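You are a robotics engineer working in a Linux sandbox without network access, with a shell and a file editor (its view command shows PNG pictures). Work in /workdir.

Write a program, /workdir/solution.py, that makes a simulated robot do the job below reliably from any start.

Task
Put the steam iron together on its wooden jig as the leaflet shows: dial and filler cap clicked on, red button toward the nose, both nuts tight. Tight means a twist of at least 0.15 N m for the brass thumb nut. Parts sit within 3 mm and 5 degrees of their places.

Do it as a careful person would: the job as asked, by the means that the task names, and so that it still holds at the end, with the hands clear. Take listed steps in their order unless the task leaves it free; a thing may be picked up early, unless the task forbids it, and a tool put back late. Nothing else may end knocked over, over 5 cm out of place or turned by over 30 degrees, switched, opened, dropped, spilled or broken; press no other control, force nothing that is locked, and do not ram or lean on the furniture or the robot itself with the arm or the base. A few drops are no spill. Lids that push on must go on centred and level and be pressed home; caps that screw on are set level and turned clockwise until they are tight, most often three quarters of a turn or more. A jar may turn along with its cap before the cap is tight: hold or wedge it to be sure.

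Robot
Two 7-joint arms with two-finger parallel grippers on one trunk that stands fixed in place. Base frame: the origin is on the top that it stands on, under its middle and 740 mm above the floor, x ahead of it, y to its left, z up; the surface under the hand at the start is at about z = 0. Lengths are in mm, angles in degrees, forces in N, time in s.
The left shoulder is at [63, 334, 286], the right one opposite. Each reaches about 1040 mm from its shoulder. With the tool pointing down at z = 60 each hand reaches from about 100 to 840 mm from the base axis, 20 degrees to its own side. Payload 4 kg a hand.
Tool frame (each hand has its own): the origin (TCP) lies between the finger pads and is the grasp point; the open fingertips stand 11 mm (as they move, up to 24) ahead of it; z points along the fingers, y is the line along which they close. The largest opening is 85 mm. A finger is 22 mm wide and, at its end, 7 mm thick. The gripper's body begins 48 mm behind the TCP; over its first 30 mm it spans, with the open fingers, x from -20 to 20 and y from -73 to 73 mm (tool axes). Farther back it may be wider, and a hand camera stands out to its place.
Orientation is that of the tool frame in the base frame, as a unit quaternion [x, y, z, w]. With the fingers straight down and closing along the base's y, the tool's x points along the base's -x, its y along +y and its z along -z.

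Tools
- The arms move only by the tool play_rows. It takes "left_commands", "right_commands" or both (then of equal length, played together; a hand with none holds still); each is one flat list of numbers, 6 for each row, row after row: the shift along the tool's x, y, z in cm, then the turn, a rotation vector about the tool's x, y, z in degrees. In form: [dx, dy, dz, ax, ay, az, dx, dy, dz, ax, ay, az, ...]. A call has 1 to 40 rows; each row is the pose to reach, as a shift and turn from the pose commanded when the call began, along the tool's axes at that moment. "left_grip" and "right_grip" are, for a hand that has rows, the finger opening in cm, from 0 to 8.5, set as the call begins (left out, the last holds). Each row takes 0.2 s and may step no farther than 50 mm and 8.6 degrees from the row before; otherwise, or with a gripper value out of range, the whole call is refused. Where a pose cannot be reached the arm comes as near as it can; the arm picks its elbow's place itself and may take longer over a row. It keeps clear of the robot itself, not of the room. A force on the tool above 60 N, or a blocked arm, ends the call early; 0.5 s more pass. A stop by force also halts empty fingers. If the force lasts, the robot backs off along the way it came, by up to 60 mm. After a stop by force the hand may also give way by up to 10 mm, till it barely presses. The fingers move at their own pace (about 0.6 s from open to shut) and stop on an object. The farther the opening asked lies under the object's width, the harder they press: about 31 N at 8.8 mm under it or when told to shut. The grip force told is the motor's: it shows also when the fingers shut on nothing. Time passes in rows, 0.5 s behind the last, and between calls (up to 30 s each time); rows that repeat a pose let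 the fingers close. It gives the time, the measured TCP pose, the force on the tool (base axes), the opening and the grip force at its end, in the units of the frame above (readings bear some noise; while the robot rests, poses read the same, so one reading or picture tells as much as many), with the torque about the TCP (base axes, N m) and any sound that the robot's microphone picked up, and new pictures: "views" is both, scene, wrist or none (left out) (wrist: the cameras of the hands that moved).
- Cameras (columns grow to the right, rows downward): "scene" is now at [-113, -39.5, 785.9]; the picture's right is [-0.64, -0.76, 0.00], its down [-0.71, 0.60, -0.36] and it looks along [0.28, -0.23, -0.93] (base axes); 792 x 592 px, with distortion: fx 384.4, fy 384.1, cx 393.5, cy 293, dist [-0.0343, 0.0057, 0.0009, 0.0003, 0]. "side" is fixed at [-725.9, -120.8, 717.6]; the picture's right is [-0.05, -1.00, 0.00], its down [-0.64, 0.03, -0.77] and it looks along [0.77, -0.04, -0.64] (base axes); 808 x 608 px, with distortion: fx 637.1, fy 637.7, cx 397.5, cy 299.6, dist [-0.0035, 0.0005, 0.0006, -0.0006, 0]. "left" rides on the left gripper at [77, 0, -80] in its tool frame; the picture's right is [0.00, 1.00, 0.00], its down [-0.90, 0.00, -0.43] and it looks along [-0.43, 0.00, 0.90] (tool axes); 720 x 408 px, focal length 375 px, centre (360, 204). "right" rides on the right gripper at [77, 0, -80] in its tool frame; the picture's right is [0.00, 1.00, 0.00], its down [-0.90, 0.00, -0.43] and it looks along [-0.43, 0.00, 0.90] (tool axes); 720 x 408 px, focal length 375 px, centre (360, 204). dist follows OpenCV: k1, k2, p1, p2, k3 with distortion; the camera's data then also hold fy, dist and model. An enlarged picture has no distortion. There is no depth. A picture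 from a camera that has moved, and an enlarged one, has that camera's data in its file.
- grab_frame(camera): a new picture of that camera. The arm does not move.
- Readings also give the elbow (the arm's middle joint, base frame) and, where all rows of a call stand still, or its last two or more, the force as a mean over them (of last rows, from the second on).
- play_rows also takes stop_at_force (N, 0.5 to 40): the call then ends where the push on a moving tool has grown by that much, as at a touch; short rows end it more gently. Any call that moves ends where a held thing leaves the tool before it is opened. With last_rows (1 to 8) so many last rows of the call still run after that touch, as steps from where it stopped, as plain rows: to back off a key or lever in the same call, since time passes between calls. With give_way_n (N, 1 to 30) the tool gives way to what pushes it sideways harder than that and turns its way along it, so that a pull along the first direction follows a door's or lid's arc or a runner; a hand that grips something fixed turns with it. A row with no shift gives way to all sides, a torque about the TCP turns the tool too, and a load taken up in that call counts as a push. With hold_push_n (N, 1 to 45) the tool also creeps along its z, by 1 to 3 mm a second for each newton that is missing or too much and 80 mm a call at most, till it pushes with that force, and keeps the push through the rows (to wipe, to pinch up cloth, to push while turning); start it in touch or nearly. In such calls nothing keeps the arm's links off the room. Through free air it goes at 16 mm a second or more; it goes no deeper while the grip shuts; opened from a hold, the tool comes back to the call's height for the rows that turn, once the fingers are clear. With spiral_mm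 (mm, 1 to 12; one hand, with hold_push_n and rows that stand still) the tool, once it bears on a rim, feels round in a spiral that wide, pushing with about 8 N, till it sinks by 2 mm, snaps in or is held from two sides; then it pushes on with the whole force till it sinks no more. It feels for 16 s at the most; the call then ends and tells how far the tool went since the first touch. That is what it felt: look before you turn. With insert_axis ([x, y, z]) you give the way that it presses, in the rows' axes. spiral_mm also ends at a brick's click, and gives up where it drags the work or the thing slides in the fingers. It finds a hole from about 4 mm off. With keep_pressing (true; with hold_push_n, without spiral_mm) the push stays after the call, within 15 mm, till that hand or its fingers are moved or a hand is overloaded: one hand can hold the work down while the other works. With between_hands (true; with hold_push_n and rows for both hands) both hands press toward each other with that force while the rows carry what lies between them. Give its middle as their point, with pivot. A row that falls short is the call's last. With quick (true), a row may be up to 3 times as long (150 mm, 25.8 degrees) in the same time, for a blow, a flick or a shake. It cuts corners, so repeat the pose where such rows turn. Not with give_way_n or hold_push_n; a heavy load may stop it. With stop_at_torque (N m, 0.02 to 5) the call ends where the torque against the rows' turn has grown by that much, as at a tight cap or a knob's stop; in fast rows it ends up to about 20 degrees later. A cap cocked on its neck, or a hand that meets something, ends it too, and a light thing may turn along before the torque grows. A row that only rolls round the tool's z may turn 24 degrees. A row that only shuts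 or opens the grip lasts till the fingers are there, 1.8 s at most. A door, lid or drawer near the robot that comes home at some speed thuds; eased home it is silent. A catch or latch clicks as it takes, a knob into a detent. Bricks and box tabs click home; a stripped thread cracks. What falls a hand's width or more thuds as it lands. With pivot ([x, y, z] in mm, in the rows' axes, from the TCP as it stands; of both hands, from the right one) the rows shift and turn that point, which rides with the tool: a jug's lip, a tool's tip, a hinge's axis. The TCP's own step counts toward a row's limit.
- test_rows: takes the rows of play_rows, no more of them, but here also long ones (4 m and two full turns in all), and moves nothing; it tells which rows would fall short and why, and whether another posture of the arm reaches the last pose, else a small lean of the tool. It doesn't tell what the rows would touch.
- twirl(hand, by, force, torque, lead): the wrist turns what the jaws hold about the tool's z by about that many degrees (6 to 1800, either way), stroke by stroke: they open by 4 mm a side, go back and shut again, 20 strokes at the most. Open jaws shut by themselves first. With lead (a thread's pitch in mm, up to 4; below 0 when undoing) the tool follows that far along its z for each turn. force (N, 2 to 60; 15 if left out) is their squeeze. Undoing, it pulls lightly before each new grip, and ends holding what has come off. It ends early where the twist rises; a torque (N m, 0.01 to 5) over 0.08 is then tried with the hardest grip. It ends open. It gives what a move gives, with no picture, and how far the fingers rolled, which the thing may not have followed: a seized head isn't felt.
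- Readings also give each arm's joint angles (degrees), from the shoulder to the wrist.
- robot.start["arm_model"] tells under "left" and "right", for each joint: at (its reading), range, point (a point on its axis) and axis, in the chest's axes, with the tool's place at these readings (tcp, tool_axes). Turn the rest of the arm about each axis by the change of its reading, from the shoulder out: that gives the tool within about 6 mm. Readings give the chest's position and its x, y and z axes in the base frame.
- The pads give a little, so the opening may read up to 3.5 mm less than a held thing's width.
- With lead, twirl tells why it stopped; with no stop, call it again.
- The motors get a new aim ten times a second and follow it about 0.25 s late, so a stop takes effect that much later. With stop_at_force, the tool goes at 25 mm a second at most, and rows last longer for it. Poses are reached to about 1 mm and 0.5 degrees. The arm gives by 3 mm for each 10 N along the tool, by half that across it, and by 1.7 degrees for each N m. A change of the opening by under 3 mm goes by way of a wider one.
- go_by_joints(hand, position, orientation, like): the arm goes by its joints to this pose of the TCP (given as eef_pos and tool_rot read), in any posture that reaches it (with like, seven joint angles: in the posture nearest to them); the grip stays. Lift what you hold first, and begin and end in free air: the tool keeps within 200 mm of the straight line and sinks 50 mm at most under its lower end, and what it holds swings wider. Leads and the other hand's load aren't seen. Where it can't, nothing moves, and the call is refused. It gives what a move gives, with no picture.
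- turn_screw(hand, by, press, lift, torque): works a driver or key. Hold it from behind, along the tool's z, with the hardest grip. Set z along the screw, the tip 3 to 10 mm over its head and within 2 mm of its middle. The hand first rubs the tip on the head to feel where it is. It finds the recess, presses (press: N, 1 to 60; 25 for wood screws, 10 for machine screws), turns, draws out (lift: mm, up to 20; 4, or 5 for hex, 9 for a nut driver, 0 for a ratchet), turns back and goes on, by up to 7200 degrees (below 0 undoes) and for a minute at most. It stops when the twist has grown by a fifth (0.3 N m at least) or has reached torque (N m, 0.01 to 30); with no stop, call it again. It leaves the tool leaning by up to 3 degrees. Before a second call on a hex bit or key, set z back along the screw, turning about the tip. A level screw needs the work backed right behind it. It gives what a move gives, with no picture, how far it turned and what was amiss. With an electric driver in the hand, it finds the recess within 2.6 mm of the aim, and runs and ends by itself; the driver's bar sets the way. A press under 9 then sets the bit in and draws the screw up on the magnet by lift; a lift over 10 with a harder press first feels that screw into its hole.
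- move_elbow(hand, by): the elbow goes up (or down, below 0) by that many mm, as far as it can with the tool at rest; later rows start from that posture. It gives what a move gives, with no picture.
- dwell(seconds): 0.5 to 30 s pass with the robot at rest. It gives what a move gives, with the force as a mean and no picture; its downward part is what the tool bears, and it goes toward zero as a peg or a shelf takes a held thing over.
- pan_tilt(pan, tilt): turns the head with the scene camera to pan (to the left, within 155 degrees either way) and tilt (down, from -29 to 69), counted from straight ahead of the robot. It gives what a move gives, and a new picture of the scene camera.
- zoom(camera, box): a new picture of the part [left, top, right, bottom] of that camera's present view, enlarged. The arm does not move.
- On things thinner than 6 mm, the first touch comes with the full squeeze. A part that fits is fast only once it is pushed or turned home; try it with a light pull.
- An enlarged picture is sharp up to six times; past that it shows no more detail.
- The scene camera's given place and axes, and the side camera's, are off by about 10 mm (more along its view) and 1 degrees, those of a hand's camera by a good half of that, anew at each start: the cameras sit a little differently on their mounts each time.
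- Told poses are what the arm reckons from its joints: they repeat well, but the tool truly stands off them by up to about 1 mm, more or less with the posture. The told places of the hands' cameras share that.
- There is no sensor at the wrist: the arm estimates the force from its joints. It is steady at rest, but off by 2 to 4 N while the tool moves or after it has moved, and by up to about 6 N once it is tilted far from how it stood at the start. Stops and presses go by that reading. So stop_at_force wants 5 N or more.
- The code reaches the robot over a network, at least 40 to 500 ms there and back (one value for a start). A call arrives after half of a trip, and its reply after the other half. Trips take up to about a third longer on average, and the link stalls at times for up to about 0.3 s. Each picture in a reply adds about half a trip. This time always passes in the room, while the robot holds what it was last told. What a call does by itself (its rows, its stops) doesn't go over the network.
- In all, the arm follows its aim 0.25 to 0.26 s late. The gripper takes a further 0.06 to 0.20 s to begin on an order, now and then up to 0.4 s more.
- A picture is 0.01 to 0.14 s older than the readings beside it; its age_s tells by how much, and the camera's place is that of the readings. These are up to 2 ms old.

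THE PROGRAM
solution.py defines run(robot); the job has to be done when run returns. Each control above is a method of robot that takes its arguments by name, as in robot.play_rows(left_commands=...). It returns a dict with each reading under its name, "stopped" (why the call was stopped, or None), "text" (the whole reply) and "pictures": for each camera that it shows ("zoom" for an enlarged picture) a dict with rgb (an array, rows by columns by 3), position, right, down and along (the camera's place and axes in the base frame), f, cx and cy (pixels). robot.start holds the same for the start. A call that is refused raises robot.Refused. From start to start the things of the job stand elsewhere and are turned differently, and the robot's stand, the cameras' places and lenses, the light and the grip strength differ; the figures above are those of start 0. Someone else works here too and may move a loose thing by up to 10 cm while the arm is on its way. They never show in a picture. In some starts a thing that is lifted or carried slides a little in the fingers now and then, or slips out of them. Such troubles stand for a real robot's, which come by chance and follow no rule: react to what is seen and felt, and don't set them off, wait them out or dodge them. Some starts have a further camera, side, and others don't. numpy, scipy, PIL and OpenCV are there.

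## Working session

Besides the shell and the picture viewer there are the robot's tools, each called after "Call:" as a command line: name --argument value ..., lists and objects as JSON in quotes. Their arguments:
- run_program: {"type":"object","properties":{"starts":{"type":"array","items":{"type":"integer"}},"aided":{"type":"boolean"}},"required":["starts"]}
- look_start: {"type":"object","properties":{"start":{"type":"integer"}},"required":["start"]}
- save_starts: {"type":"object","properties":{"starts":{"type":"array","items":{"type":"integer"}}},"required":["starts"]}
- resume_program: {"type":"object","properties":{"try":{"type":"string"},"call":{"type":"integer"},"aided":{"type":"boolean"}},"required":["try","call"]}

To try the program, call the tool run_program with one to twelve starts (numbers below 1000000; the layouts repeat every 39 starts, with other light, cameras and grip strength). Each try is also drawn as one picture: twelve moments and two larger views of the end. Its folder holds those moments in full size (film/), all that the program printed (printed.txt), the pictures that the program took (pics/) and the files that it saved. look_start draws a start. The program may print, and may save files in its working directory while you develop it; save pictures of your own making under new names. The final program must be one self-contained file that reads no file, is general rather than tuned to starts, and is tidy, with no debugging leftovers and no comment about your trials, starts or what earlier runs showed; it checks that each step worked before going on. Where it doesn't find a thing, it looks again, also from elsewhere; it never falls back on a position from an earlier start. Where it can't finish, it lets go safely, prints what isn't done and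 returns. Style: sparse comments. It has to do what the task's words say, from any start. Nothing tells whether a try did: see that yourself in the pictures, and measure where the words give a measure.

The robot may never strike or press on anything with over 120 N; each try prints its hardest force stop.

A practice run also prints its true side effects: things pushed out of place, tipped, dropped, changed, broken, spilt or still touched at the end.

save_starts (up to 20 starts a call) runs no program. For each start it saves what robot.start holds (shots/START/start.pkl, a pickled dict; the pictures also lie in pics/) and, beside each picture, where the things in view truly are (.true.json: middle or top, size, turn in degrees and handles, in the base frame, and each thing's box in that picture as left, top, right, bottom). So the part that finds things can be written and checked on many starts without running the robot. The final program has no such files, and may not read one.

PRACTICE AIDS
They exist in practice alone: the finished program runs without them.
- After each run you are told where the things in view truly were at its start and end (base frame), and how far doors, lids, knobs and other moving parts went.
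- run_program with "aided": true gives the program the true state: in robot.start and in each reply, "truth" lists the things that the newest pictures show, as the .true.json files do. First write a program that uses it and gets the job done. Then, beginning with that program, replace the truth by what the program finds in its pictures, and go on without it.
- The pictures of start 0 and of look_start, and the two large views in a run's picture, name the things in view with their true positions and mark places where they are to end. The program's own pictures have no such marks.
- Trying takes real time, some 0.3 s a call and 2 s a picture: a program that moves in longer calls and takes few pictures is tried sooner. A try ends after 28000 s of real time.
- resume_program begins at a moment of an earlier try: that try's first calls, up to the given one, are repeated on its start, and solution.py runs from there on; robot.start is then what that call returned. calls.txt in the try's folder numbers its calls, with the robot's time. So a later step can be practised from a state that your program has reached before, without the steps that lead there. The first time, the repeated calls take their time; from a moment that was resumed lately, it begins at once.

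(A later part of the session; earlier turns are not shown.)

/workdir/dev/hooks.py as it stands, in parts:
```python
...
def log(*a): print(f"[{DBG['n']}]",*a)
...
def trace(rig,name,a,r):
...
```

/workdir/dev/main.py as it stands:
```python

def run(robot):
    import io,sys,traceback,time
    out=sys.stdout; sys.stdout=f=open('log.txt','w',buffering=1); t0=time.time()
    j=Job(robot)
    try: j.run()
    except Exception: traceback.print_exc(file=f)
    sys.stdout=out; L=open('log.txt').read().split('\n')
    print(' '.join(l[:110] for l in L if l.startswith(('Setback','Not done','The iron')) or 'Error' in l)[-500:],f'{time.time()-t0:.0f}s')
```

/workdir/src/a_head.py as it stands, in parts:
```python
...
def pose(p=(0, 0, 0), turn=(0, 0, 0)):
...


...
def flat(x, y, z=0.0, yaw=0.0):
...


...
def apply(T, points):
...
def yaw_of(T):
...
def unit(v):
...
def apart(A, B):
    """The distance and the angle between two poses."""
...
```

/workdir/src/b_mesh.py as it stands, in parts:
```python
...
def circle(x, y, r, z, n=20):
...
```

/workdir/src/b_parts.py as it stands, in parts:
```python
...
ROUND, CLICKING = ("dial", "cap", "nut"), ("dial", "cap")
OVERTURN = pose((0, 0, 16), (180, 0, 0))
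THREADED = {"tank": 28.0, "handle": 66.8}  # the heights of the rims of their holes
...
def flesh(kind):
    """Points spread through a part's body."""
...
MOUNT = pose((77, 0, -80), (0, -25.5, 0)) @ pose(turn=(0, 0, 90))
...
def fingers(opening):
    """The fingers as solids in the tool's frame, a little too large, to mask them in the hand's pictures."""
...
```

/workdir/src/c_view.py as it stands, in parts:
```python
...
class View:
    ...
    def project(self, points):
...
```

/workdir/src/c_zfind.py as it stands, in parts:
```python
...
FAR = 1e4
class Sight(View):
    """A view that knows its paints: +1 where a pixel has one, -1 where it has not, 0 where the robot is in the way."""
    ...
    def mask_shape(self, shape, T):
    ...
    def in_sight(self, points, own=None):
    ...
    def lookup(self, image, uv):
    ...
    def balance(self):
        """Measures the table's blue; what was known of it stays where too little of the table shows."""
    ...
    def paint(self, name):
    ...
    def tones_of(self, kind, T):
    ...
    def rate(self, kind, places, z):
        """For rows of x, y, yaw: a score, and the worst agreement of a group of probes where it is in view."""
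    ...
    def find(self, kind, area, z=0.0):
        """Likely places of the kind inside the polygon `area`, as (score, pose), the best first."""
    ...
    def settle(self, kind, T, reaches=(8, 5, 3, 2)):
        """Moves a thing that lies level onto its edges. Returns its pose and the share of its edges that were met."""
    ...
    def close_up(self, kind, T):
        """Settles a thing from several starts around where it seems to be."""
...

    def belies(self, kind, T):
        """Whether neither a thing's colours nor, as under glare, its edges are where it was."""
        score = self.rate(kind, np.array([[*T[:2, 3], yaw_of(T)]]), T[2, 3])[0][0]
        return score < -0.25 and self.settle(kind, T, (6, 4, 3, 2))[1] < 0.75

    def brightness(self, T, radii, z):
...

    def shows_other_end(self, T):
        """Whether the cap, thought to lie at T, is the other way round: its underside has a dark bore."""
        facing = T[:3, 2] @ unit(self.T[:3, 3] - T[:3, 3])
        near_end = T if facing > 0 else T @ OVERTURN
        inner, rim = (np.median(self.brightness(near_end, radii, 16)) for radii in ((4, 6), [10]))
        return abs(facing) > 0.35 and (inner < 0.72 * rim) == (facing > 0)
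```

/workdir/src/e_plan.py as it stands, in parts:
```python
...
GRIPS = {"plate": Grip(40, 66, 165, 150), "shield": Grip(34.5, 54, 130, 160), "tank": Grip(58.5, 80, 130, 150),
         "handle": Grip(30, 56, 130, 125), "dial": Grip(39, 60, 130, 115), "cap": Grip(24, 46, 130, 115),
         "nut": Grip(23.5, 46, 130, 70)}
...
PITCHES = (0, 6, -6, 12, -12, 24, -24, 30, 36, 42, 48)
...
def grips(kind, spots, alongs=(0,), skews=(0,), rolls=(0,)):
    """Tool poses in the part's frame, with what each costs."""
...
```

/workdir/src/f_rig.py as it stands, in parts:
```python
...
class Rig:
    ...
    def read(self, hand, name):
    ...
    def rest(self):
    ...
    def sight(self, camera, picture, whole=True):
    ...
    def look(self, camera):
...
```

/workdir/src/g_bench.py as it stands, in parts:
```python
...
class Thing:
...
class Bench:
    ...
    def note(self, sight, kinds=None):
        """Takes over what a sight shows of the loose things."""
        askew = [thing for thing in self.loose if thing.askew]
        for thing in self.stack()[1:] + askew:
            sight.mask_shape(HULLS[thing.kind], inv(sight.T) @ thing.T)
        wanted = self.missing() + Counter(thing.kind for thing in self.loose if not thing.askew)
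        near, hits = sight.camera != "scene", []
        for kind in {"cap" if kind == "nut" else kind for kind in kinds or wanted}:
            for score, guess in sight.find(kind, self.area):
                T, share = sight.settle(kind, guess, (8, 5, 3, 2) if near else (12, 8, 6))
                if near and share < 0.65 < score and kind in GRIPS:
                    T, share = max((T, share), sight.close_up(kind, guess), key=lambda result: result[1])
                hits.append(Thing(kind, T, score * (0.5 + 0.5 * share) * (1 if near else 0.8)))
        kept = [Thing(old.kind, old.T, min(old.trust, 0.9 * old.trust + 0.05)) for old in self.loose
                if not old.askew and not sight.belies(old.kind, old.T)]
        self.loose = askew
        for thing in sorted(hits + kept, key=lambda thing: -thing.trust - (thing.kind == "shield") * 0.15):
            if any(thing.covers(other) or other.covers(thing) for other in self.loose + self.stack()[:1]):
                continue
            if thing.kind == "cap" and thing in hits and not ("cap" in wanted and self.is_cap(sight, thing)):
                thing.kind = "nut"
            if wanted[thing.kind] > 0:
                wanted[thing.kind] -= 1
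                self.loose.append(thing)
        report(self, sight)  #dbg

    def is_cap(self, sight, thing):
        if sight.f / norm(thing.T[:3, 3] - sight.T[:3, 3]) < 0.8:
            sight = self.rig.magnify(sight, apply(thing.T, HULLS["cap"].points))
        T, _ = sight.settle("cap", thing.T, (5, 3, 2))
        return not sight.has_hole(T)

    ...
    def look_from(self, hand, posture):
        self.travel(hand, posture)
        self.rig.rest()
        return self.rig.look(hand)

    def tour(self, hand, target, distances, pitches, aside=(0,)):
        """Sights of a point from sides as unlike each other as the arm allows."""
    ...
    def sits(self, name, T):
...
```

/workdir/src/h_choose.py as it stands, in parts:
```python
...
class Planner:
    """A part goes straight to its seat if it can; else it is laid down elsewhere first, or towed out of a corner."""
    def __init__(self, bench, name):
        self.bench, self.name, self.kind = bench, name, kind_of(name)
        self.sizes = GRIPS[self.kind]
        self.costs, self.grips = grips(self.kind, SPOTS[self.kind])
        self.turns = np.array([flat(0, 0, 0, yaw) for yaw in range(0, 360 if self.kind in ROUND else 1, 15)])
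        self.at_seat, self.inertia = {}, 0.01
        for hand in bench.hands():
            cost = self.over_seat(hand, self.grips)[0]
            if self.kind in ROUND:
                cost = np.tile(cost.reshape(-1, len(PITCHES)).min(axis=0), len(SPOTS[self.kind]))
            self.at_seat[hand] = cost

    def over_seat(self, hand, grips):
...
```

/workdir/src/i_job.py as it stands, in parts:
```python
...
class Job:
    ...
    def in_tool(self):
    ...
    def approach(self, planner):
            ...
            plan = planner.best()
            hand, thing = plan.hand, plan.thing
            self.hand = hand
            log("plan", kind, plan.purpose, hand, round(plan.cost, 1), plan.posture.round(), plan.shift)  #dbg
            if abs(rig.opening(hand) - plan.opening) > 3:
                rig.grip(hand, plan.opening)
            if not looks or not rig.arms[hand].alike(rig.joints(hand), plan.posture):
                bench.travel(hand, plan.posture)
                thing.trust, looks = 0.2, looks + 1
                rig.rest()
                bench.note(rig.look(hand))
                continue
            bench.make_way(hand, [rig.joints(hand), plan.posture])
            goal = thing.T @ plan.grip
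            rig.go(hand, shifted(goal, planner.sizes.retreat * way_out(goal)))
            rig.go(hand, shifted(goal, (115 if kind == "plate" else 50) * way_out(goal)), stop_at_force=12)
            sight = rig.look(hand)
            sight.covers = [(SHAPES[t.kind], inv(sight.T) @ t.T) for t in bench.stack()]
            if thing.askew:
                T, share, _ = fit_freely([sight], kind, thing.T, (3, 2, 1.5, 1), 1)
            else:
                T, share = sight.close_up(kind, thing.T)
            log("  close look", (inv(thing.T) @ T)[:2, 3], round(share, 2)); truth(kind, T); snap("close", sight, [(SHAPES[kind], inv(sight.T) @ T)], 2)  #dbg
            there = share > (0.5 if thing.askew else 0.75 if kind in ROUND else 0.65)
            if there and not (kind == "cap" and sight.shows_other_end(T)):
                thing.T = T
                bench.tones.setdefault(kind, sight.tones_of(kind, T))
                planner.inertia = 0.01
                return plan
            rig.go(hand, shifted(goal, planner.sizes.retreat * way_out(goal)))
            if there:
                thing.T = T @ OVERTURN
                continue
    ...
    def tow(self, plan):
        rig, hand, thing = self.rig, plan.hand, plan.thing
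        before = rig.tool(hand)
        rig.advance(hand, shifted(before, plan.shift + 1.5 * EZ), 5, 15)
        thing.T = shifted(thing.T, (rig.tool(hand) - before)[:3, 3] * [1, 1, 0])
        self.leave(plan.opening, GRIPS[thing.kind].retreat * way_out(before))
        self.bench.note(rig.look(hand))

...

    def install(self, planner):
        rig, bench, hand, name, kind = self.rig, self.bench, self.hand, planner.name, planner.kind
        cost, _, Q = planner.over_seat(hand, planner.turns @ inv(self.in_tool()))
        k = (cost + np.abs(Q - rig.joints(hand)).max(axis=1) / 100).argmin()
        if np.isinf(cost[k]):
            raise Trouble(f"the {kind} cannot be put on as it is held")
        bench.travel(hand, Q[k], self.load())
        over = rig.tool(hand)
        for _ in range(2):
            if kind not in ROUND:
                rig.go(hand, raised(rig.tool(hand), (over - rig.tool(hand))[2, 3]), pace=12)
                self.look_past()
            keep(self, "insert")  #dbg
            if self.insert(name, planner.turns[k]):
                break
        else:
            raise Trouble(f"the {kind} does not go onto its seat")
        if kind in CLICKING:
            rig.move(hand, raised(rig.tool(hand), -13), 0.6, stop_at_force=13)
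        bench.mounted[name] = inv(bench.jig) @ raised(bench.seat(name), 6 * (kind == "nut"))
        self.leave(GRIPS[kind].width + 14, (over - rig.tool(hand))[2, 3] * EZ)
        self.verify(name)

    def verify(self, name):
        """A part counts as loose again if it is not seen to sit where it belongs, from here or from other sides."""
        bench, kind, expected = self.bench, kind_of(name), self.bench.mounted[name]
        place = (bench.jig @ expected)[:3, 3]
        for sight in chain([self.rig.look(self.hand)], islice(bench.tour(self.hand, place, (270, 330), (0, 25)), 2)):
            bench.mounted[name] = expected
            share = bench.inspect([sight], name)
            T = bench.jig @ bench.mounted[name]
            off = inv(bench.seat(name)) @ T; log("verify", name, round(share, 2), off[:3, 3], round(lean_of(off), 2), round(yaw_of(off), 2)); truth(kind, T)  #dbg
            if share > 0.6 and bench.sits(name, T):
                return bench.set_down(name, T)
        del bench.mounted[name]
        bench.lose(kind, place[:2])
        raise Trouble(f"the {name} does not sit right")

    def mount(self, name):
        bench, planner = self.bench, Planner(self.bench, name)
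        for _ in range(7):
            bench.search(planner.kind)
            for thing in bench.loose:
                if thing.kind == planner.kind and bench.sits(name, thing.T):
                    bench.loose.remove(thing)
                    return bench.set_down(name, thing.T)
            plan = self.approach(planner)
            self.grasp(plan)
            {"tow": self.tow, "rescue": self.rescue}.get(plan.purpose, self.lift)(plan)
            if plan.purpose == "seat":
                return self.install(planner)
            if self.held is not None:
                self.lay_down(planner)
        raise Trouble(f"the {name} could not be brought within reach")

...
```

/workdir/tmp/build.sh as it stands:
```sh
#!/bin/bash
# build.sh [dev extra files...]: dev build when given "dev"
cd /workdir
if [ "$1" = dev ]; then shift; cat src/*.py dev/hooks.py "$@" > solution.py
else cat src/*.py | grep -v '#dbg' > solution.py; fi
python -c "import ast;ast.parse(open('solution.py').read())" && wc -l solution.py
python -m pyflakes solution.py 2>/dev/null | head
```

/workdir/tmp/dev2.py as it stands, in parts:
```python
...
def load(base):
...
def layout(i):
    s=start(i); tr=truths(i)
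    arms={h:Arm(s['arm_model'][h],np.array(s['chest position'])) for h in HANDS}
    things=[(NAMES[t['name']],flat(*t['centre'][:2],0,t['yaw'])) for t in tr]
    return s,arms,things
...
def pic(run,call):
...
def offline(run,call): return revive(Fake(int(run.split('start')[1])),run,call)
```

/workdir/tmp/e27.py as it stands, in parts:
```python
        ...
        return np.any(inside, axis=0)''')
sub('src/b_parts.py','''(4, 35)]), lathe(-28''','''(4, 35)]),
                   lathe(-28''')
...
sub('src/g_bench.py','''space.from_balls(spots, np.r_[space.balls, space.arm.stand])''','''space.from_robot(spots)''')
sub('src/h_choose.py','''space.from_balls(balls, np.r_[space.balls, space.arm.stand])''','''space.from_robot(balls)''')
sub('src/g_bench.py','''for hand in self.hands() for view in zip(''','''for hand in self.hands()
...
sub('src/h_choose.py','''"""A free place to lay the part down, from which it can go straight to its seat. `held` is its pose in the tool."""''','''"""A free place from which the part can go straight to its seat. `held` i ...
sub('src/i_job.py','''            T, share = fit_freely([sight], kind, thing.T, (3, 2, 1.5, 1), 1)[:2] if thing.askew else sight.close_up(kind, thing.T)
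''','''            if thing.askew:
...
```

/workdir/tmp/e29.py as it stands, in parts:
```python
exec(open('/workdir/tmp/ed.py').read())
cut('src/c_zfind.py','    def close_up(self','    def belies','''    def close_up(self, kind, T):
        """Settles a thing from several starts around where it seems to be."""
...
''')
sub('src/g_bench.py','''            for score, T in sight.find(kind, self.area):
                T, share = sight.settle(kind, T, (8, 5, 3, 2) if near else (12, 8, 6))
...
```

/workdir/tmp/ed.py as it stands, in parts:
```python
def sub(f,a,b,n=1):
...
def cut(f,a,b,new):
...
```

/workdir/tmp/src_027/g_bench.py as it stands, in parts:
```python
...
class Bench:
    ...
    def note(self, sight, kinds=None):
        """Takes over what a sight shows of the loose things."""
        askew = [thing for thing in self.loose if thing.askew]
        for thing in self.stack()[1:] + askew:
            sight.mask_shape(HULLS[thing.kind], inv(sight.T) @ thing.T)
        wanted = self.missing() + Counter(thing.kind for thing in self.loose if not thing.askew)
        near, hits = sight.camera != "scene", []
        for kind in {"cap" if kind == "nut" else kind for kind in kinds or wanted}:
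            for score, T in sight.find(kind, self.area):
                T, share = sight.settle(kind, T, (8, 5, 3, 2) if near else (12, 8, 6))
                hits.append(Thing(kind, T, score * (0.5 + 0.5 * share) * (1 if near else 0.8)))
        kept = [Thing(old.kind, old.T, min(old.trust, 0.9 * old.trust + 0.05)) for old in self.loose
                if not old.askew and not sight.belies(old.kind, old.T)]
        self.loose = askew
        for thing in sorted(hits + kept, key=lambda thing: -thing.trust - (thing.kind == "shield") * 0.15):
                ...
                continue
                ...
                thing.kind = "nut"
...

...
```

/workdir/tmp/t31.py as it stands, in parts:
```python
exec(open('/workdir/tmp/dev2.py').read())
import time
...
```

View /workdir/tmp/m.png

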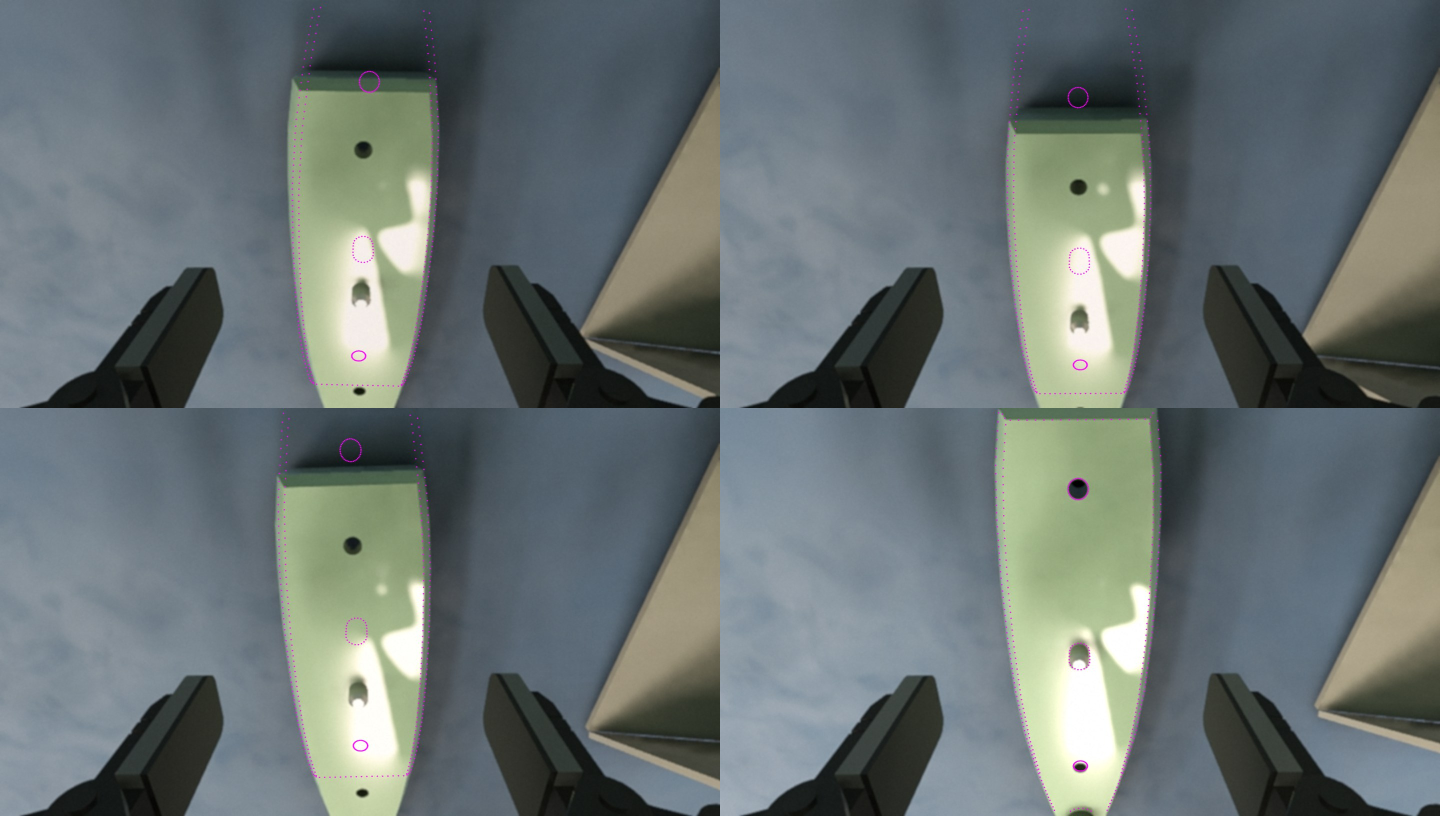

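```bash
cd /workdir && cat > tmp/t32.py <<'EOF'
exec(open('/workdir/tmp/dev2.py').read())
run='028_start88'
j=offline(run,170); b=j.bench; rig=j.rig
print([(t.kind,t.T[:2,3].round(),round(yaw_of(t.T)),round(t.trust,2)) for t in b.loose if t.kind=='tank'], rig.blue)
ims=[]
for call in (174,179,295):
    s=Sight(load(pic(run,call)),rig.blue['left']); s.camera='left'; s.T=rig.frame['left']@s.T@rig.lens['left']
    s.mask_shape(fingers(80),inv(MOUNT@rig.lens['left'])); print('blue',s.balance())
    for sc,G in s.find('tank',b.area):
        T,sh=s.settle('tank',G); print(call,round(sc,2),G[:2,3],round(yaw_of(G)),'->',T[:2,3],round(yaw_of(T)),round(sh,2))
    T=flat(542,526,0,-173); print(' true',s.rate('tank',np.array([[542,526,-173.]]),0),s.settle('tank',T)[1], np.percentile(s.tones_of('tank',T),[10,50,90],axis=0))
    m=np.dstack([(s.paint('table')>0)*200,(s.paint('green')>0)*200,(s.depth<FAR)*80]).astype(np.uint8)
    ims.append(np.hstack([s.rgb[...,::-1],m]))
cv2.imwrite('tmp/m.png',np.vstack(ims))
EOF
python tmp/t32.py
```

```text
[('tank', array([542., 528.]), -174, np.float64(0.58))] {'scene': array([108.4 , 137.2 , 163.68], dtype=float32), 'left': array([ 99.75, 112.82, 126.32], dtype=float32), 'right': array([110.24, 128.4 , 145.5 ], dtype=float32)}
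blue [130.1  146.07 159.4 ]
174 0.58 [619.34 539.79] 7 -> [619.05 538.46] 8 0.43
174 0.56 [591.07 544.06] -178 -> [596.21 539.39] -180 0.34
 true (array([0.43]), array([0.25])) 0.7924528301886793 [[0.15 0.26 0.04]
 [0.25 0.35 0.16]
 [0.54 0.36 0.17]]
blue [111.17 125.88 137.25]
179 0.46 [638.63 544.95] 6 -> [632.77 539.13] 7 0.43
179 0.3 [659.51 573.84] -133 -> [658.71 559.51] -143 0.26
 true (array([0.39]), array([0.17])) 0.8479087452471483 [[ 0.17  0.26 -0.02]
 [ 0.33  0.36  0.15]
 [ 0.7   0.37  0.17]]
blue [100.63 114.73 126.33]
295 0.49 [536.98 521.59] -175 -> [541.   528.31] -173 0.75
 true (array([0.37]), array([0.3])) 0.7511415525114156 [[ 0.27  0.26 -0.01]
 [ 0.52  0.38  0.12]
 [ 0.81  0.39  0.16]]
```

View /workdir/tmp/m.png

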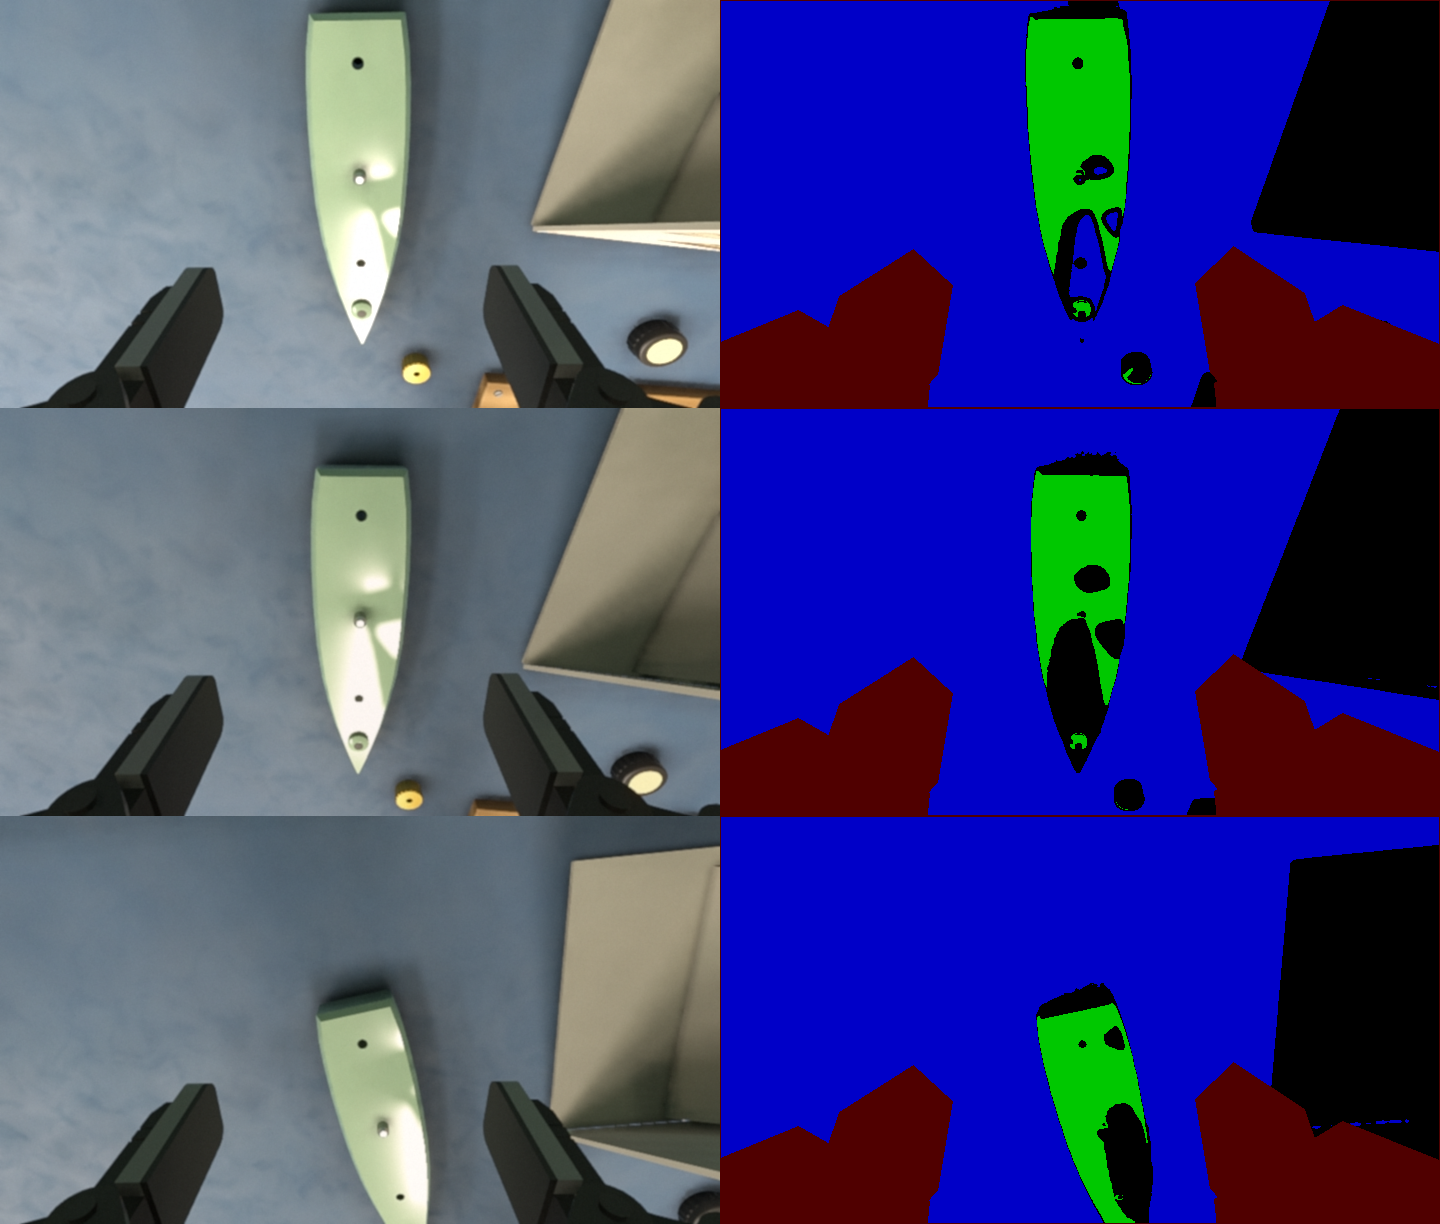

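```bash
cd /workdir && cat > tmp/e30.py <<'EOF'
exec(open('/workdir/tmp/ed.py').read())
sub('src/g_bench.py','''            for score, guess in sight.find(kind, self.area):
                T, share = sight.settle(kind, guess, (8, 5, 3, 2) if near else (12, 8, 6))
                if near and share < 0.65 < score and kind in GRIPS:
                    T, share = max((T, share), sight.close_up(kind, guess), key=lambda result: result[1])
''','''            for score, T in sight.find(kind, self.area):
                T, share = sight.settle(kind, T, (8, 5, 3, 2) if near else (12, 8, 6))
''')
sub('src/g_bench.py','''    def is_cap(self''','''    def review(self, hand, thing):
        """Looks afresh at a part that is under a hand, or was."""
        sight, thing.trust = self.rig.look(hand), 0.2
        self.note(sight)
        if thing.kind not in ROUND and not thing.askew:
            T = sight.trace(thing.kind, [t.T for t in self.loose if t.kind == thing.kind] + [thing.T])
            log("  traced", None if T is None else (T[:2, 3], round(yaw_of(T))))  #dbg
            if T is not None:
                self.loose = [t for t in self.loose if t.kind != thing.kind] + [Thing(thing.kind, T, 0.9)]

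    def is_cap(self''')
sub('src/c_zfind.py','''    def belies(self''','''    def trace(self, kind, guesses):
        """Seeks a long part by its edges alone, as glare may hide its colours: at each guess, then all along it."""
        def worth(result):
            return result[1] * min(1.4 * self.in_sight(apply(inv(self.T) @ result[0], flesh(kind))).mean(), 1)

        def slid(T):
            starts = product(range(-96, 97, 12), (0,) if kind == "handle" else (0, 180))
            return max((self.settle(kind, T @ flat(x, 0, 0, yaw)) for x, yaw in starts), key=worth)[0]

        results = (self.close_up(kind, T) for T in chain(guesses, map(slid, guesses)))
        return next((result[0] for result in results if worth(result) > 0.7), None)

    def belies(self''')
cut('src/c_zfind.py','    def shows_other_end',None,'''    def other_way_round(self, kind, T):
        """Whether a part thought to be at T is reversed, going by the handle's red button or the cap's dark bore."""
        if kind == "handle":
            here, there = (self.lookup(self.paint("red"), self.project(apply(T, circle(x, 0, 4, 67)))).mean()
                           for x in (33.5, -33.5))
            return there > max(here, 0)
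        facing = T[:3, 2] @ unit(self.T[:3, 3] - T[:3, 3])
        near_end = T if facing > 0 else T @ REVERSALS["cap"]
        inner, rim = (np.median(self.brightness(near_end, radii, 16)) for radii in ((4, 6), [10]))
        return kind == "cap" and abs(facing) > 0.35 and (inner < 0.72 * rim) == (facing > 0)
''')
sub('src/b_parts.py','OVERTURN = pose((0, 0, 16), (180, 0, 0))','REVERSALS = {"cap": pose((0, 0, 16), (180, 0, 0)), "handle": flat(0, 0, 0, 180)}')
sub('src/i_job.py','''                thing.trust, looks = 0.2, looks + 1
                rig.rest()
                bench.note(rig.look(hand))
''','''                rig.rest()
                bench.review(hand, thing)
                looks += 1
''')
sub('src/i_job.py','''not (kind == "cap" and sight.shows_other_end(T))''','''not sight.other_way_round(kind, T)''')
sub('src/i_job.py','T @ OVERTURN','T @ REVERSALS[kind]')
sub('src/i_job.py','''            else:
                bench.note(rig.look(hand))
''','''            else:
                bench.review(hand, thing)
''')
sub('src/i_job.py','self.bench.note(rig.look(hand))','self.bench.review(hand, thing)')
sub('src/i_job.py','''            if share > 0.6 and bench.sits(name, T):''','''            if share > 0.6 and bench.sits(name, T) and not (kind == "handle" and sight.other_way_round(kind, T)):''')
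EOF
python tmp/e30.py; grep -n OVERTURN src/*.py; cat > tmp/t33.py <<'EOF'
exec(open('/workdir/tmp/dev2.py').read())
run='028_start88'
j=offline(run,170); b=j.bench; rig=j.rig
for call in (174,179,184,189,194,199,290,295):
    s=Sight(load(pic(run,call)),rig.blue['left']); s.camera='left'; s.T=rig.frame['left']@s.T@rig.lens['left']
    s.mask_shape(fingers(80),inv(MOUNT@rig.lens['left'])); s.balance()
    G=[s.settle('tank',G)[0] for sc,G in s.find('tank',b.area)][:1]
    t=time.time(); T=s.trace('tank',G); print(call,[(g[:2,3].round(),round(yaw_of(g))) for g in G],None if T is None else (T[:2,3],round(yaw_of(T))),round(time.time()-t,1))
j=offline('028_start85',217); b=j.bench
p=Planner(b,'cap'); print(p.at_seat['left'][:11],p.at_seat['right'][:11])
c,Q0,Q1=p.over_seat('left',p.grips)
for k in np.flatnonzero(np.isfinite(c))[:14]: print(k//11*20-180,PITCHES[k%11],round(c[k],2),Q0[k].round(),Q1[k].round())
EOF
python tmp/t33.py; grep -A8 '^\[220\]   close' runs/028_start85/log.txt | cut -c1-150
```

```text
174 [(array([619., 538.]), 8)] (array([541.71, 528.  ]), -173) 1.3
179 [(array([633., 539.]), 7)] (array([540.98, 527.91]), -173) 1.3
184 [(array([555., 532.]), 18)] (array([541.07, 528.  ]), -173) 1.4
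189 [(array([596., 534.]), 6)] (array([540.57, 527.99]), -173) 1.2
194 [(array([554., 532.]), 18)] None 1.2
199 [(array([580., 531.]), -167)] None 1.1
290 [(array([634., 540.]), 174)] None 1.2
295 [(array([541., 528.]), -173)] (array([541.05, 528.33]), -173) 0.4
[220]   close look [-0.44  0.09] 0.96
      TRUE [470.0, 49.0] 69.0 0 [0.0, 16.0] est [470.08  50.46   0.  ] 0.0 0.0
[226]   held cap 1.0 [0.91 1.25 0.36] [-0.   -0.01 -0.  ] tries 0
      TRUE [471.0, 50.0] 70.0 0 [0.0, 16.0] est [470.94  51.57   0.23] -0.0 0.1
[230]   held cap 1.0 [ 0.43 -0.39  0.92] [-0.04 -0.04 -0.  ] tries 0
      TRUE [465.0, 54.0] 70.0 0 [130.0, 146.0] est [466.36  55.06 131.31] -0.0 0.1
Setback: the cap cannot be put on as it is held.
[231] lay down [293.55  -2.61] -20
[235]   held cap 1.01 [-0.01 -0.01  0.02] [0.12 0.14 0.  ] tries 0Traceback (most recent call last):
  File "/workdir/tmp/t33.py", line 9, in <module>
    j=offline('028_start85',217); b=j.bench
  File "<string>", line 88, in offline
  File "/workdir/dev/hooks.py", line 46, in revive
    d=pickle.load(open(f'/workdir/runs/{run}/k{call}.pkl','rb')); DBG['n']=call
                  ~~~~^^^^^^^^^^^^^^^^^^^^^^^^^^^^^^^^^^^^^^^^^
FileNotFoundError: [Errno 2] No such file or directory: '/workdir/runs/028_start85/k217.pkl'
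```

```bash
cd /workdir && python - <<'EOF'
exec(open('/workdir/tmp/ed.py').read())
sub('src/c_zfind.py','''            starts = product(range(-96, 97, 12), (0,) if kind == "handle" else (0, 180))
            return max((self.settle(kind, T @ flat(x, 0, 0, yaw)) for x, yaw in starts), key=worth)[0]
''','''            starts = product((0, -8, 8), range(-96, 97, 12), (0,) if kind == "handle" else (0, 180))
            return max((self.settle(kind, T @ flat(0, 0, 0, a) @ flat(x, 0, 0, b)) for a, x, b in starts), key=worth)[0]
''')
EOF
K=$(grep 'KEEP cap' runs/028_start85/log.txt | grep -o '[0-9]*' | head -1); sed -i "s/'028_start85',217/'028_start85',$K/" tmp/t33.py; cat >> tmp/t33.py <<'EOF'
for dz in (0,-1,1):
  for dx,dy in ((0,0),(1.3,0.9),(-1.3,-.9)):
    k=(c+p.costs).argmin(); g=flat(dx,dy,dz)@p.grips[k]
    print(dx,dy,dz,np.sort(p.over_seat('left',p.turns@g)[0])[:3],end=' | ')
  print()
EOF
python tmp/t33.py
```

```text
174 [(array([619., 538.]), 8)] (array([541.71, 528.  ]), -173) 2.0
179 [(array([633., 539.]), 7)] (array([540.98, 527.91]), -173) 2.0
184 [(array([555., 532.]), 18)] (array([541.07, 528.  ]), -173) 2.2
189 [(array([596., 534.]), 6)] (array([540.57, 527.99]), -173) 1.9
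194 [(array([554., 532.]), 18)] (array([541.24, 527.86]), -173) 2.0
199 [(array([580., 531.]), -167)] (array([540.29, 527.92]), -173) 1.7
290 [(array([634., 540.]), 174)] (array([541.07, 528.09]), -173) 2.2
295 [(array([541., 528.]), -173)] (array([541.05, 528.33]), -173) 0.5
[1.89 0.33 0.69  inf  inf  inf  inf  inf  inf  inf 0.33] [ inf 3.22 3.22 1.05 1.05 0.89 0.42 0.88 1.36 1.39 1.43]
-180 0 1.93 [  73.   65.    0.   35.    0.   79. -163.] [  73.   65.    0.   15.    0.  100. -163.]
-180 -6 0.69 [  72.   59.   -0.   50.   -2.   65. -161.] [  72.   55.    0.   37.   -2.   82. -162.]
-20 0 1.89 [73. 65. -0. 36.  0. 79. 37.] [ 73.  65.   0.  15.   0. 100.  37.]
-20 48 0.33 [ 57.  51.   0.  91. -85.  37. 126.] [ 60.  40.   6.  88. -71.  43. 105.]
0 0 1.89 [73. 65. -0. 36.  0. 79. 17.] [ 73.  65.   0.  15.   0. 100.  17.]
0 6 0.33 [72. 59. -0. 50. -2. 65. 19.] [72. 55.  0. 37. -2. 82. 18.]
0 48 0.36 [  64.   47.    0.  103. -128.   24.  149.] [ 52.  37. -19.  99. -78.   9. 102.]
20 0 1.9 [73. 65. -0. 36.  0. 79. -3.] [ 73.  65.   0.  15.   0. 100.  -3.]
20 48 1.34 [  61.   49.  -20.  106.  148.   26. -142.] [  73.   33.   -3.  102.  131.    6. -133.]
160 0 1.94 [  73.   65.    0.   35.    0.   79. -143.] [  73.   65.    0.   15.    0.  100. -143.]
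0 0 0 [0.33  inf  inf] | 1.3 0.9 0 [0.33  inf  inf] | -1.3 -0.9 0 [inf inf inf] | 
0 0 -1 [0.35  inf  inf] | 1.3 0.9 -1 [0.35  inf  inf] | -1.3 -0.9 -1 [inf inf inf] | 
0 0 1 [0.32  inf  inf] | 1.3 0.9 1 [0.32  inf  inf] | -1.3 -0.9 1 [inf inf inf] | 
```

```bash
cd /workdir && cat > tmp/e31.py <<'EOF'
exec(open('/workdir/tmp/ed.py').read())
sub('src/h_choose.py','range(0, 360 if self.kind in ROUND else 1, 15)','range(0, 360 if self.kind in ROUND else 1, 10)')
sub('src/i_job.py','def install(self, planner):','def install(self, planner, planned):')
sub('src/i_job.py','''        cost, _, Q = planner.over_seat(hand, planner.turns @ inv(self.in_tool()))
''','''        hold = inv(self.in_tool())
        cost, _, Q = planner.over_seat(hand, planner.turns @ hold)
        if np.isinf(cost).all() and max(apart(hold, planned)) < 3:
            cost, _, Q = planner.over_seat(hand, planner.turns @ planned)
''')
sub('src/i_job.py','return self.install(planner)','return self.install(planner, plan.grip)')
EOF
python tmp/e31.py; python - <<'EOF'
exec(open('/workdir/tmp/dev2.py').read())
fs=[pic('027_start86',c) for c in (145,148,159,162)]
os.system('python /workdir/tmp/m.py 600 '+' '.join(fs))
for f in fs: print(json.load(open(f.replace('.png','.json')))['position'])
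EOF
```

```text
[511.7, -323.5, 241.7]
[513.7, -320.7, 162.5]
[512.7, -322.0, 241.4]
[446.1, -337.4, 161.0]
```

View /workdir/tmp/m.png

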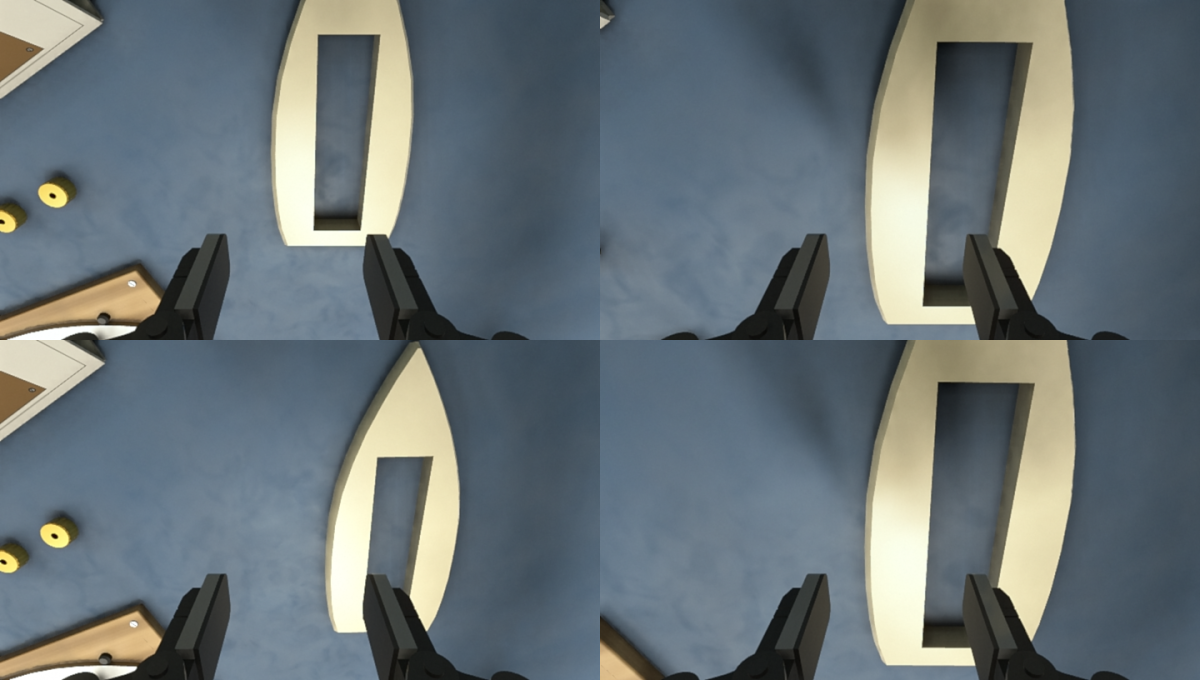

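```bash
cd /workdir && tmp/build.sh && python tmp/lint.py; cp -r src tmp/src_029; tmp/build.sh dev dev/main.py
```

```text
2128 solution.py
2216 solution.py
```

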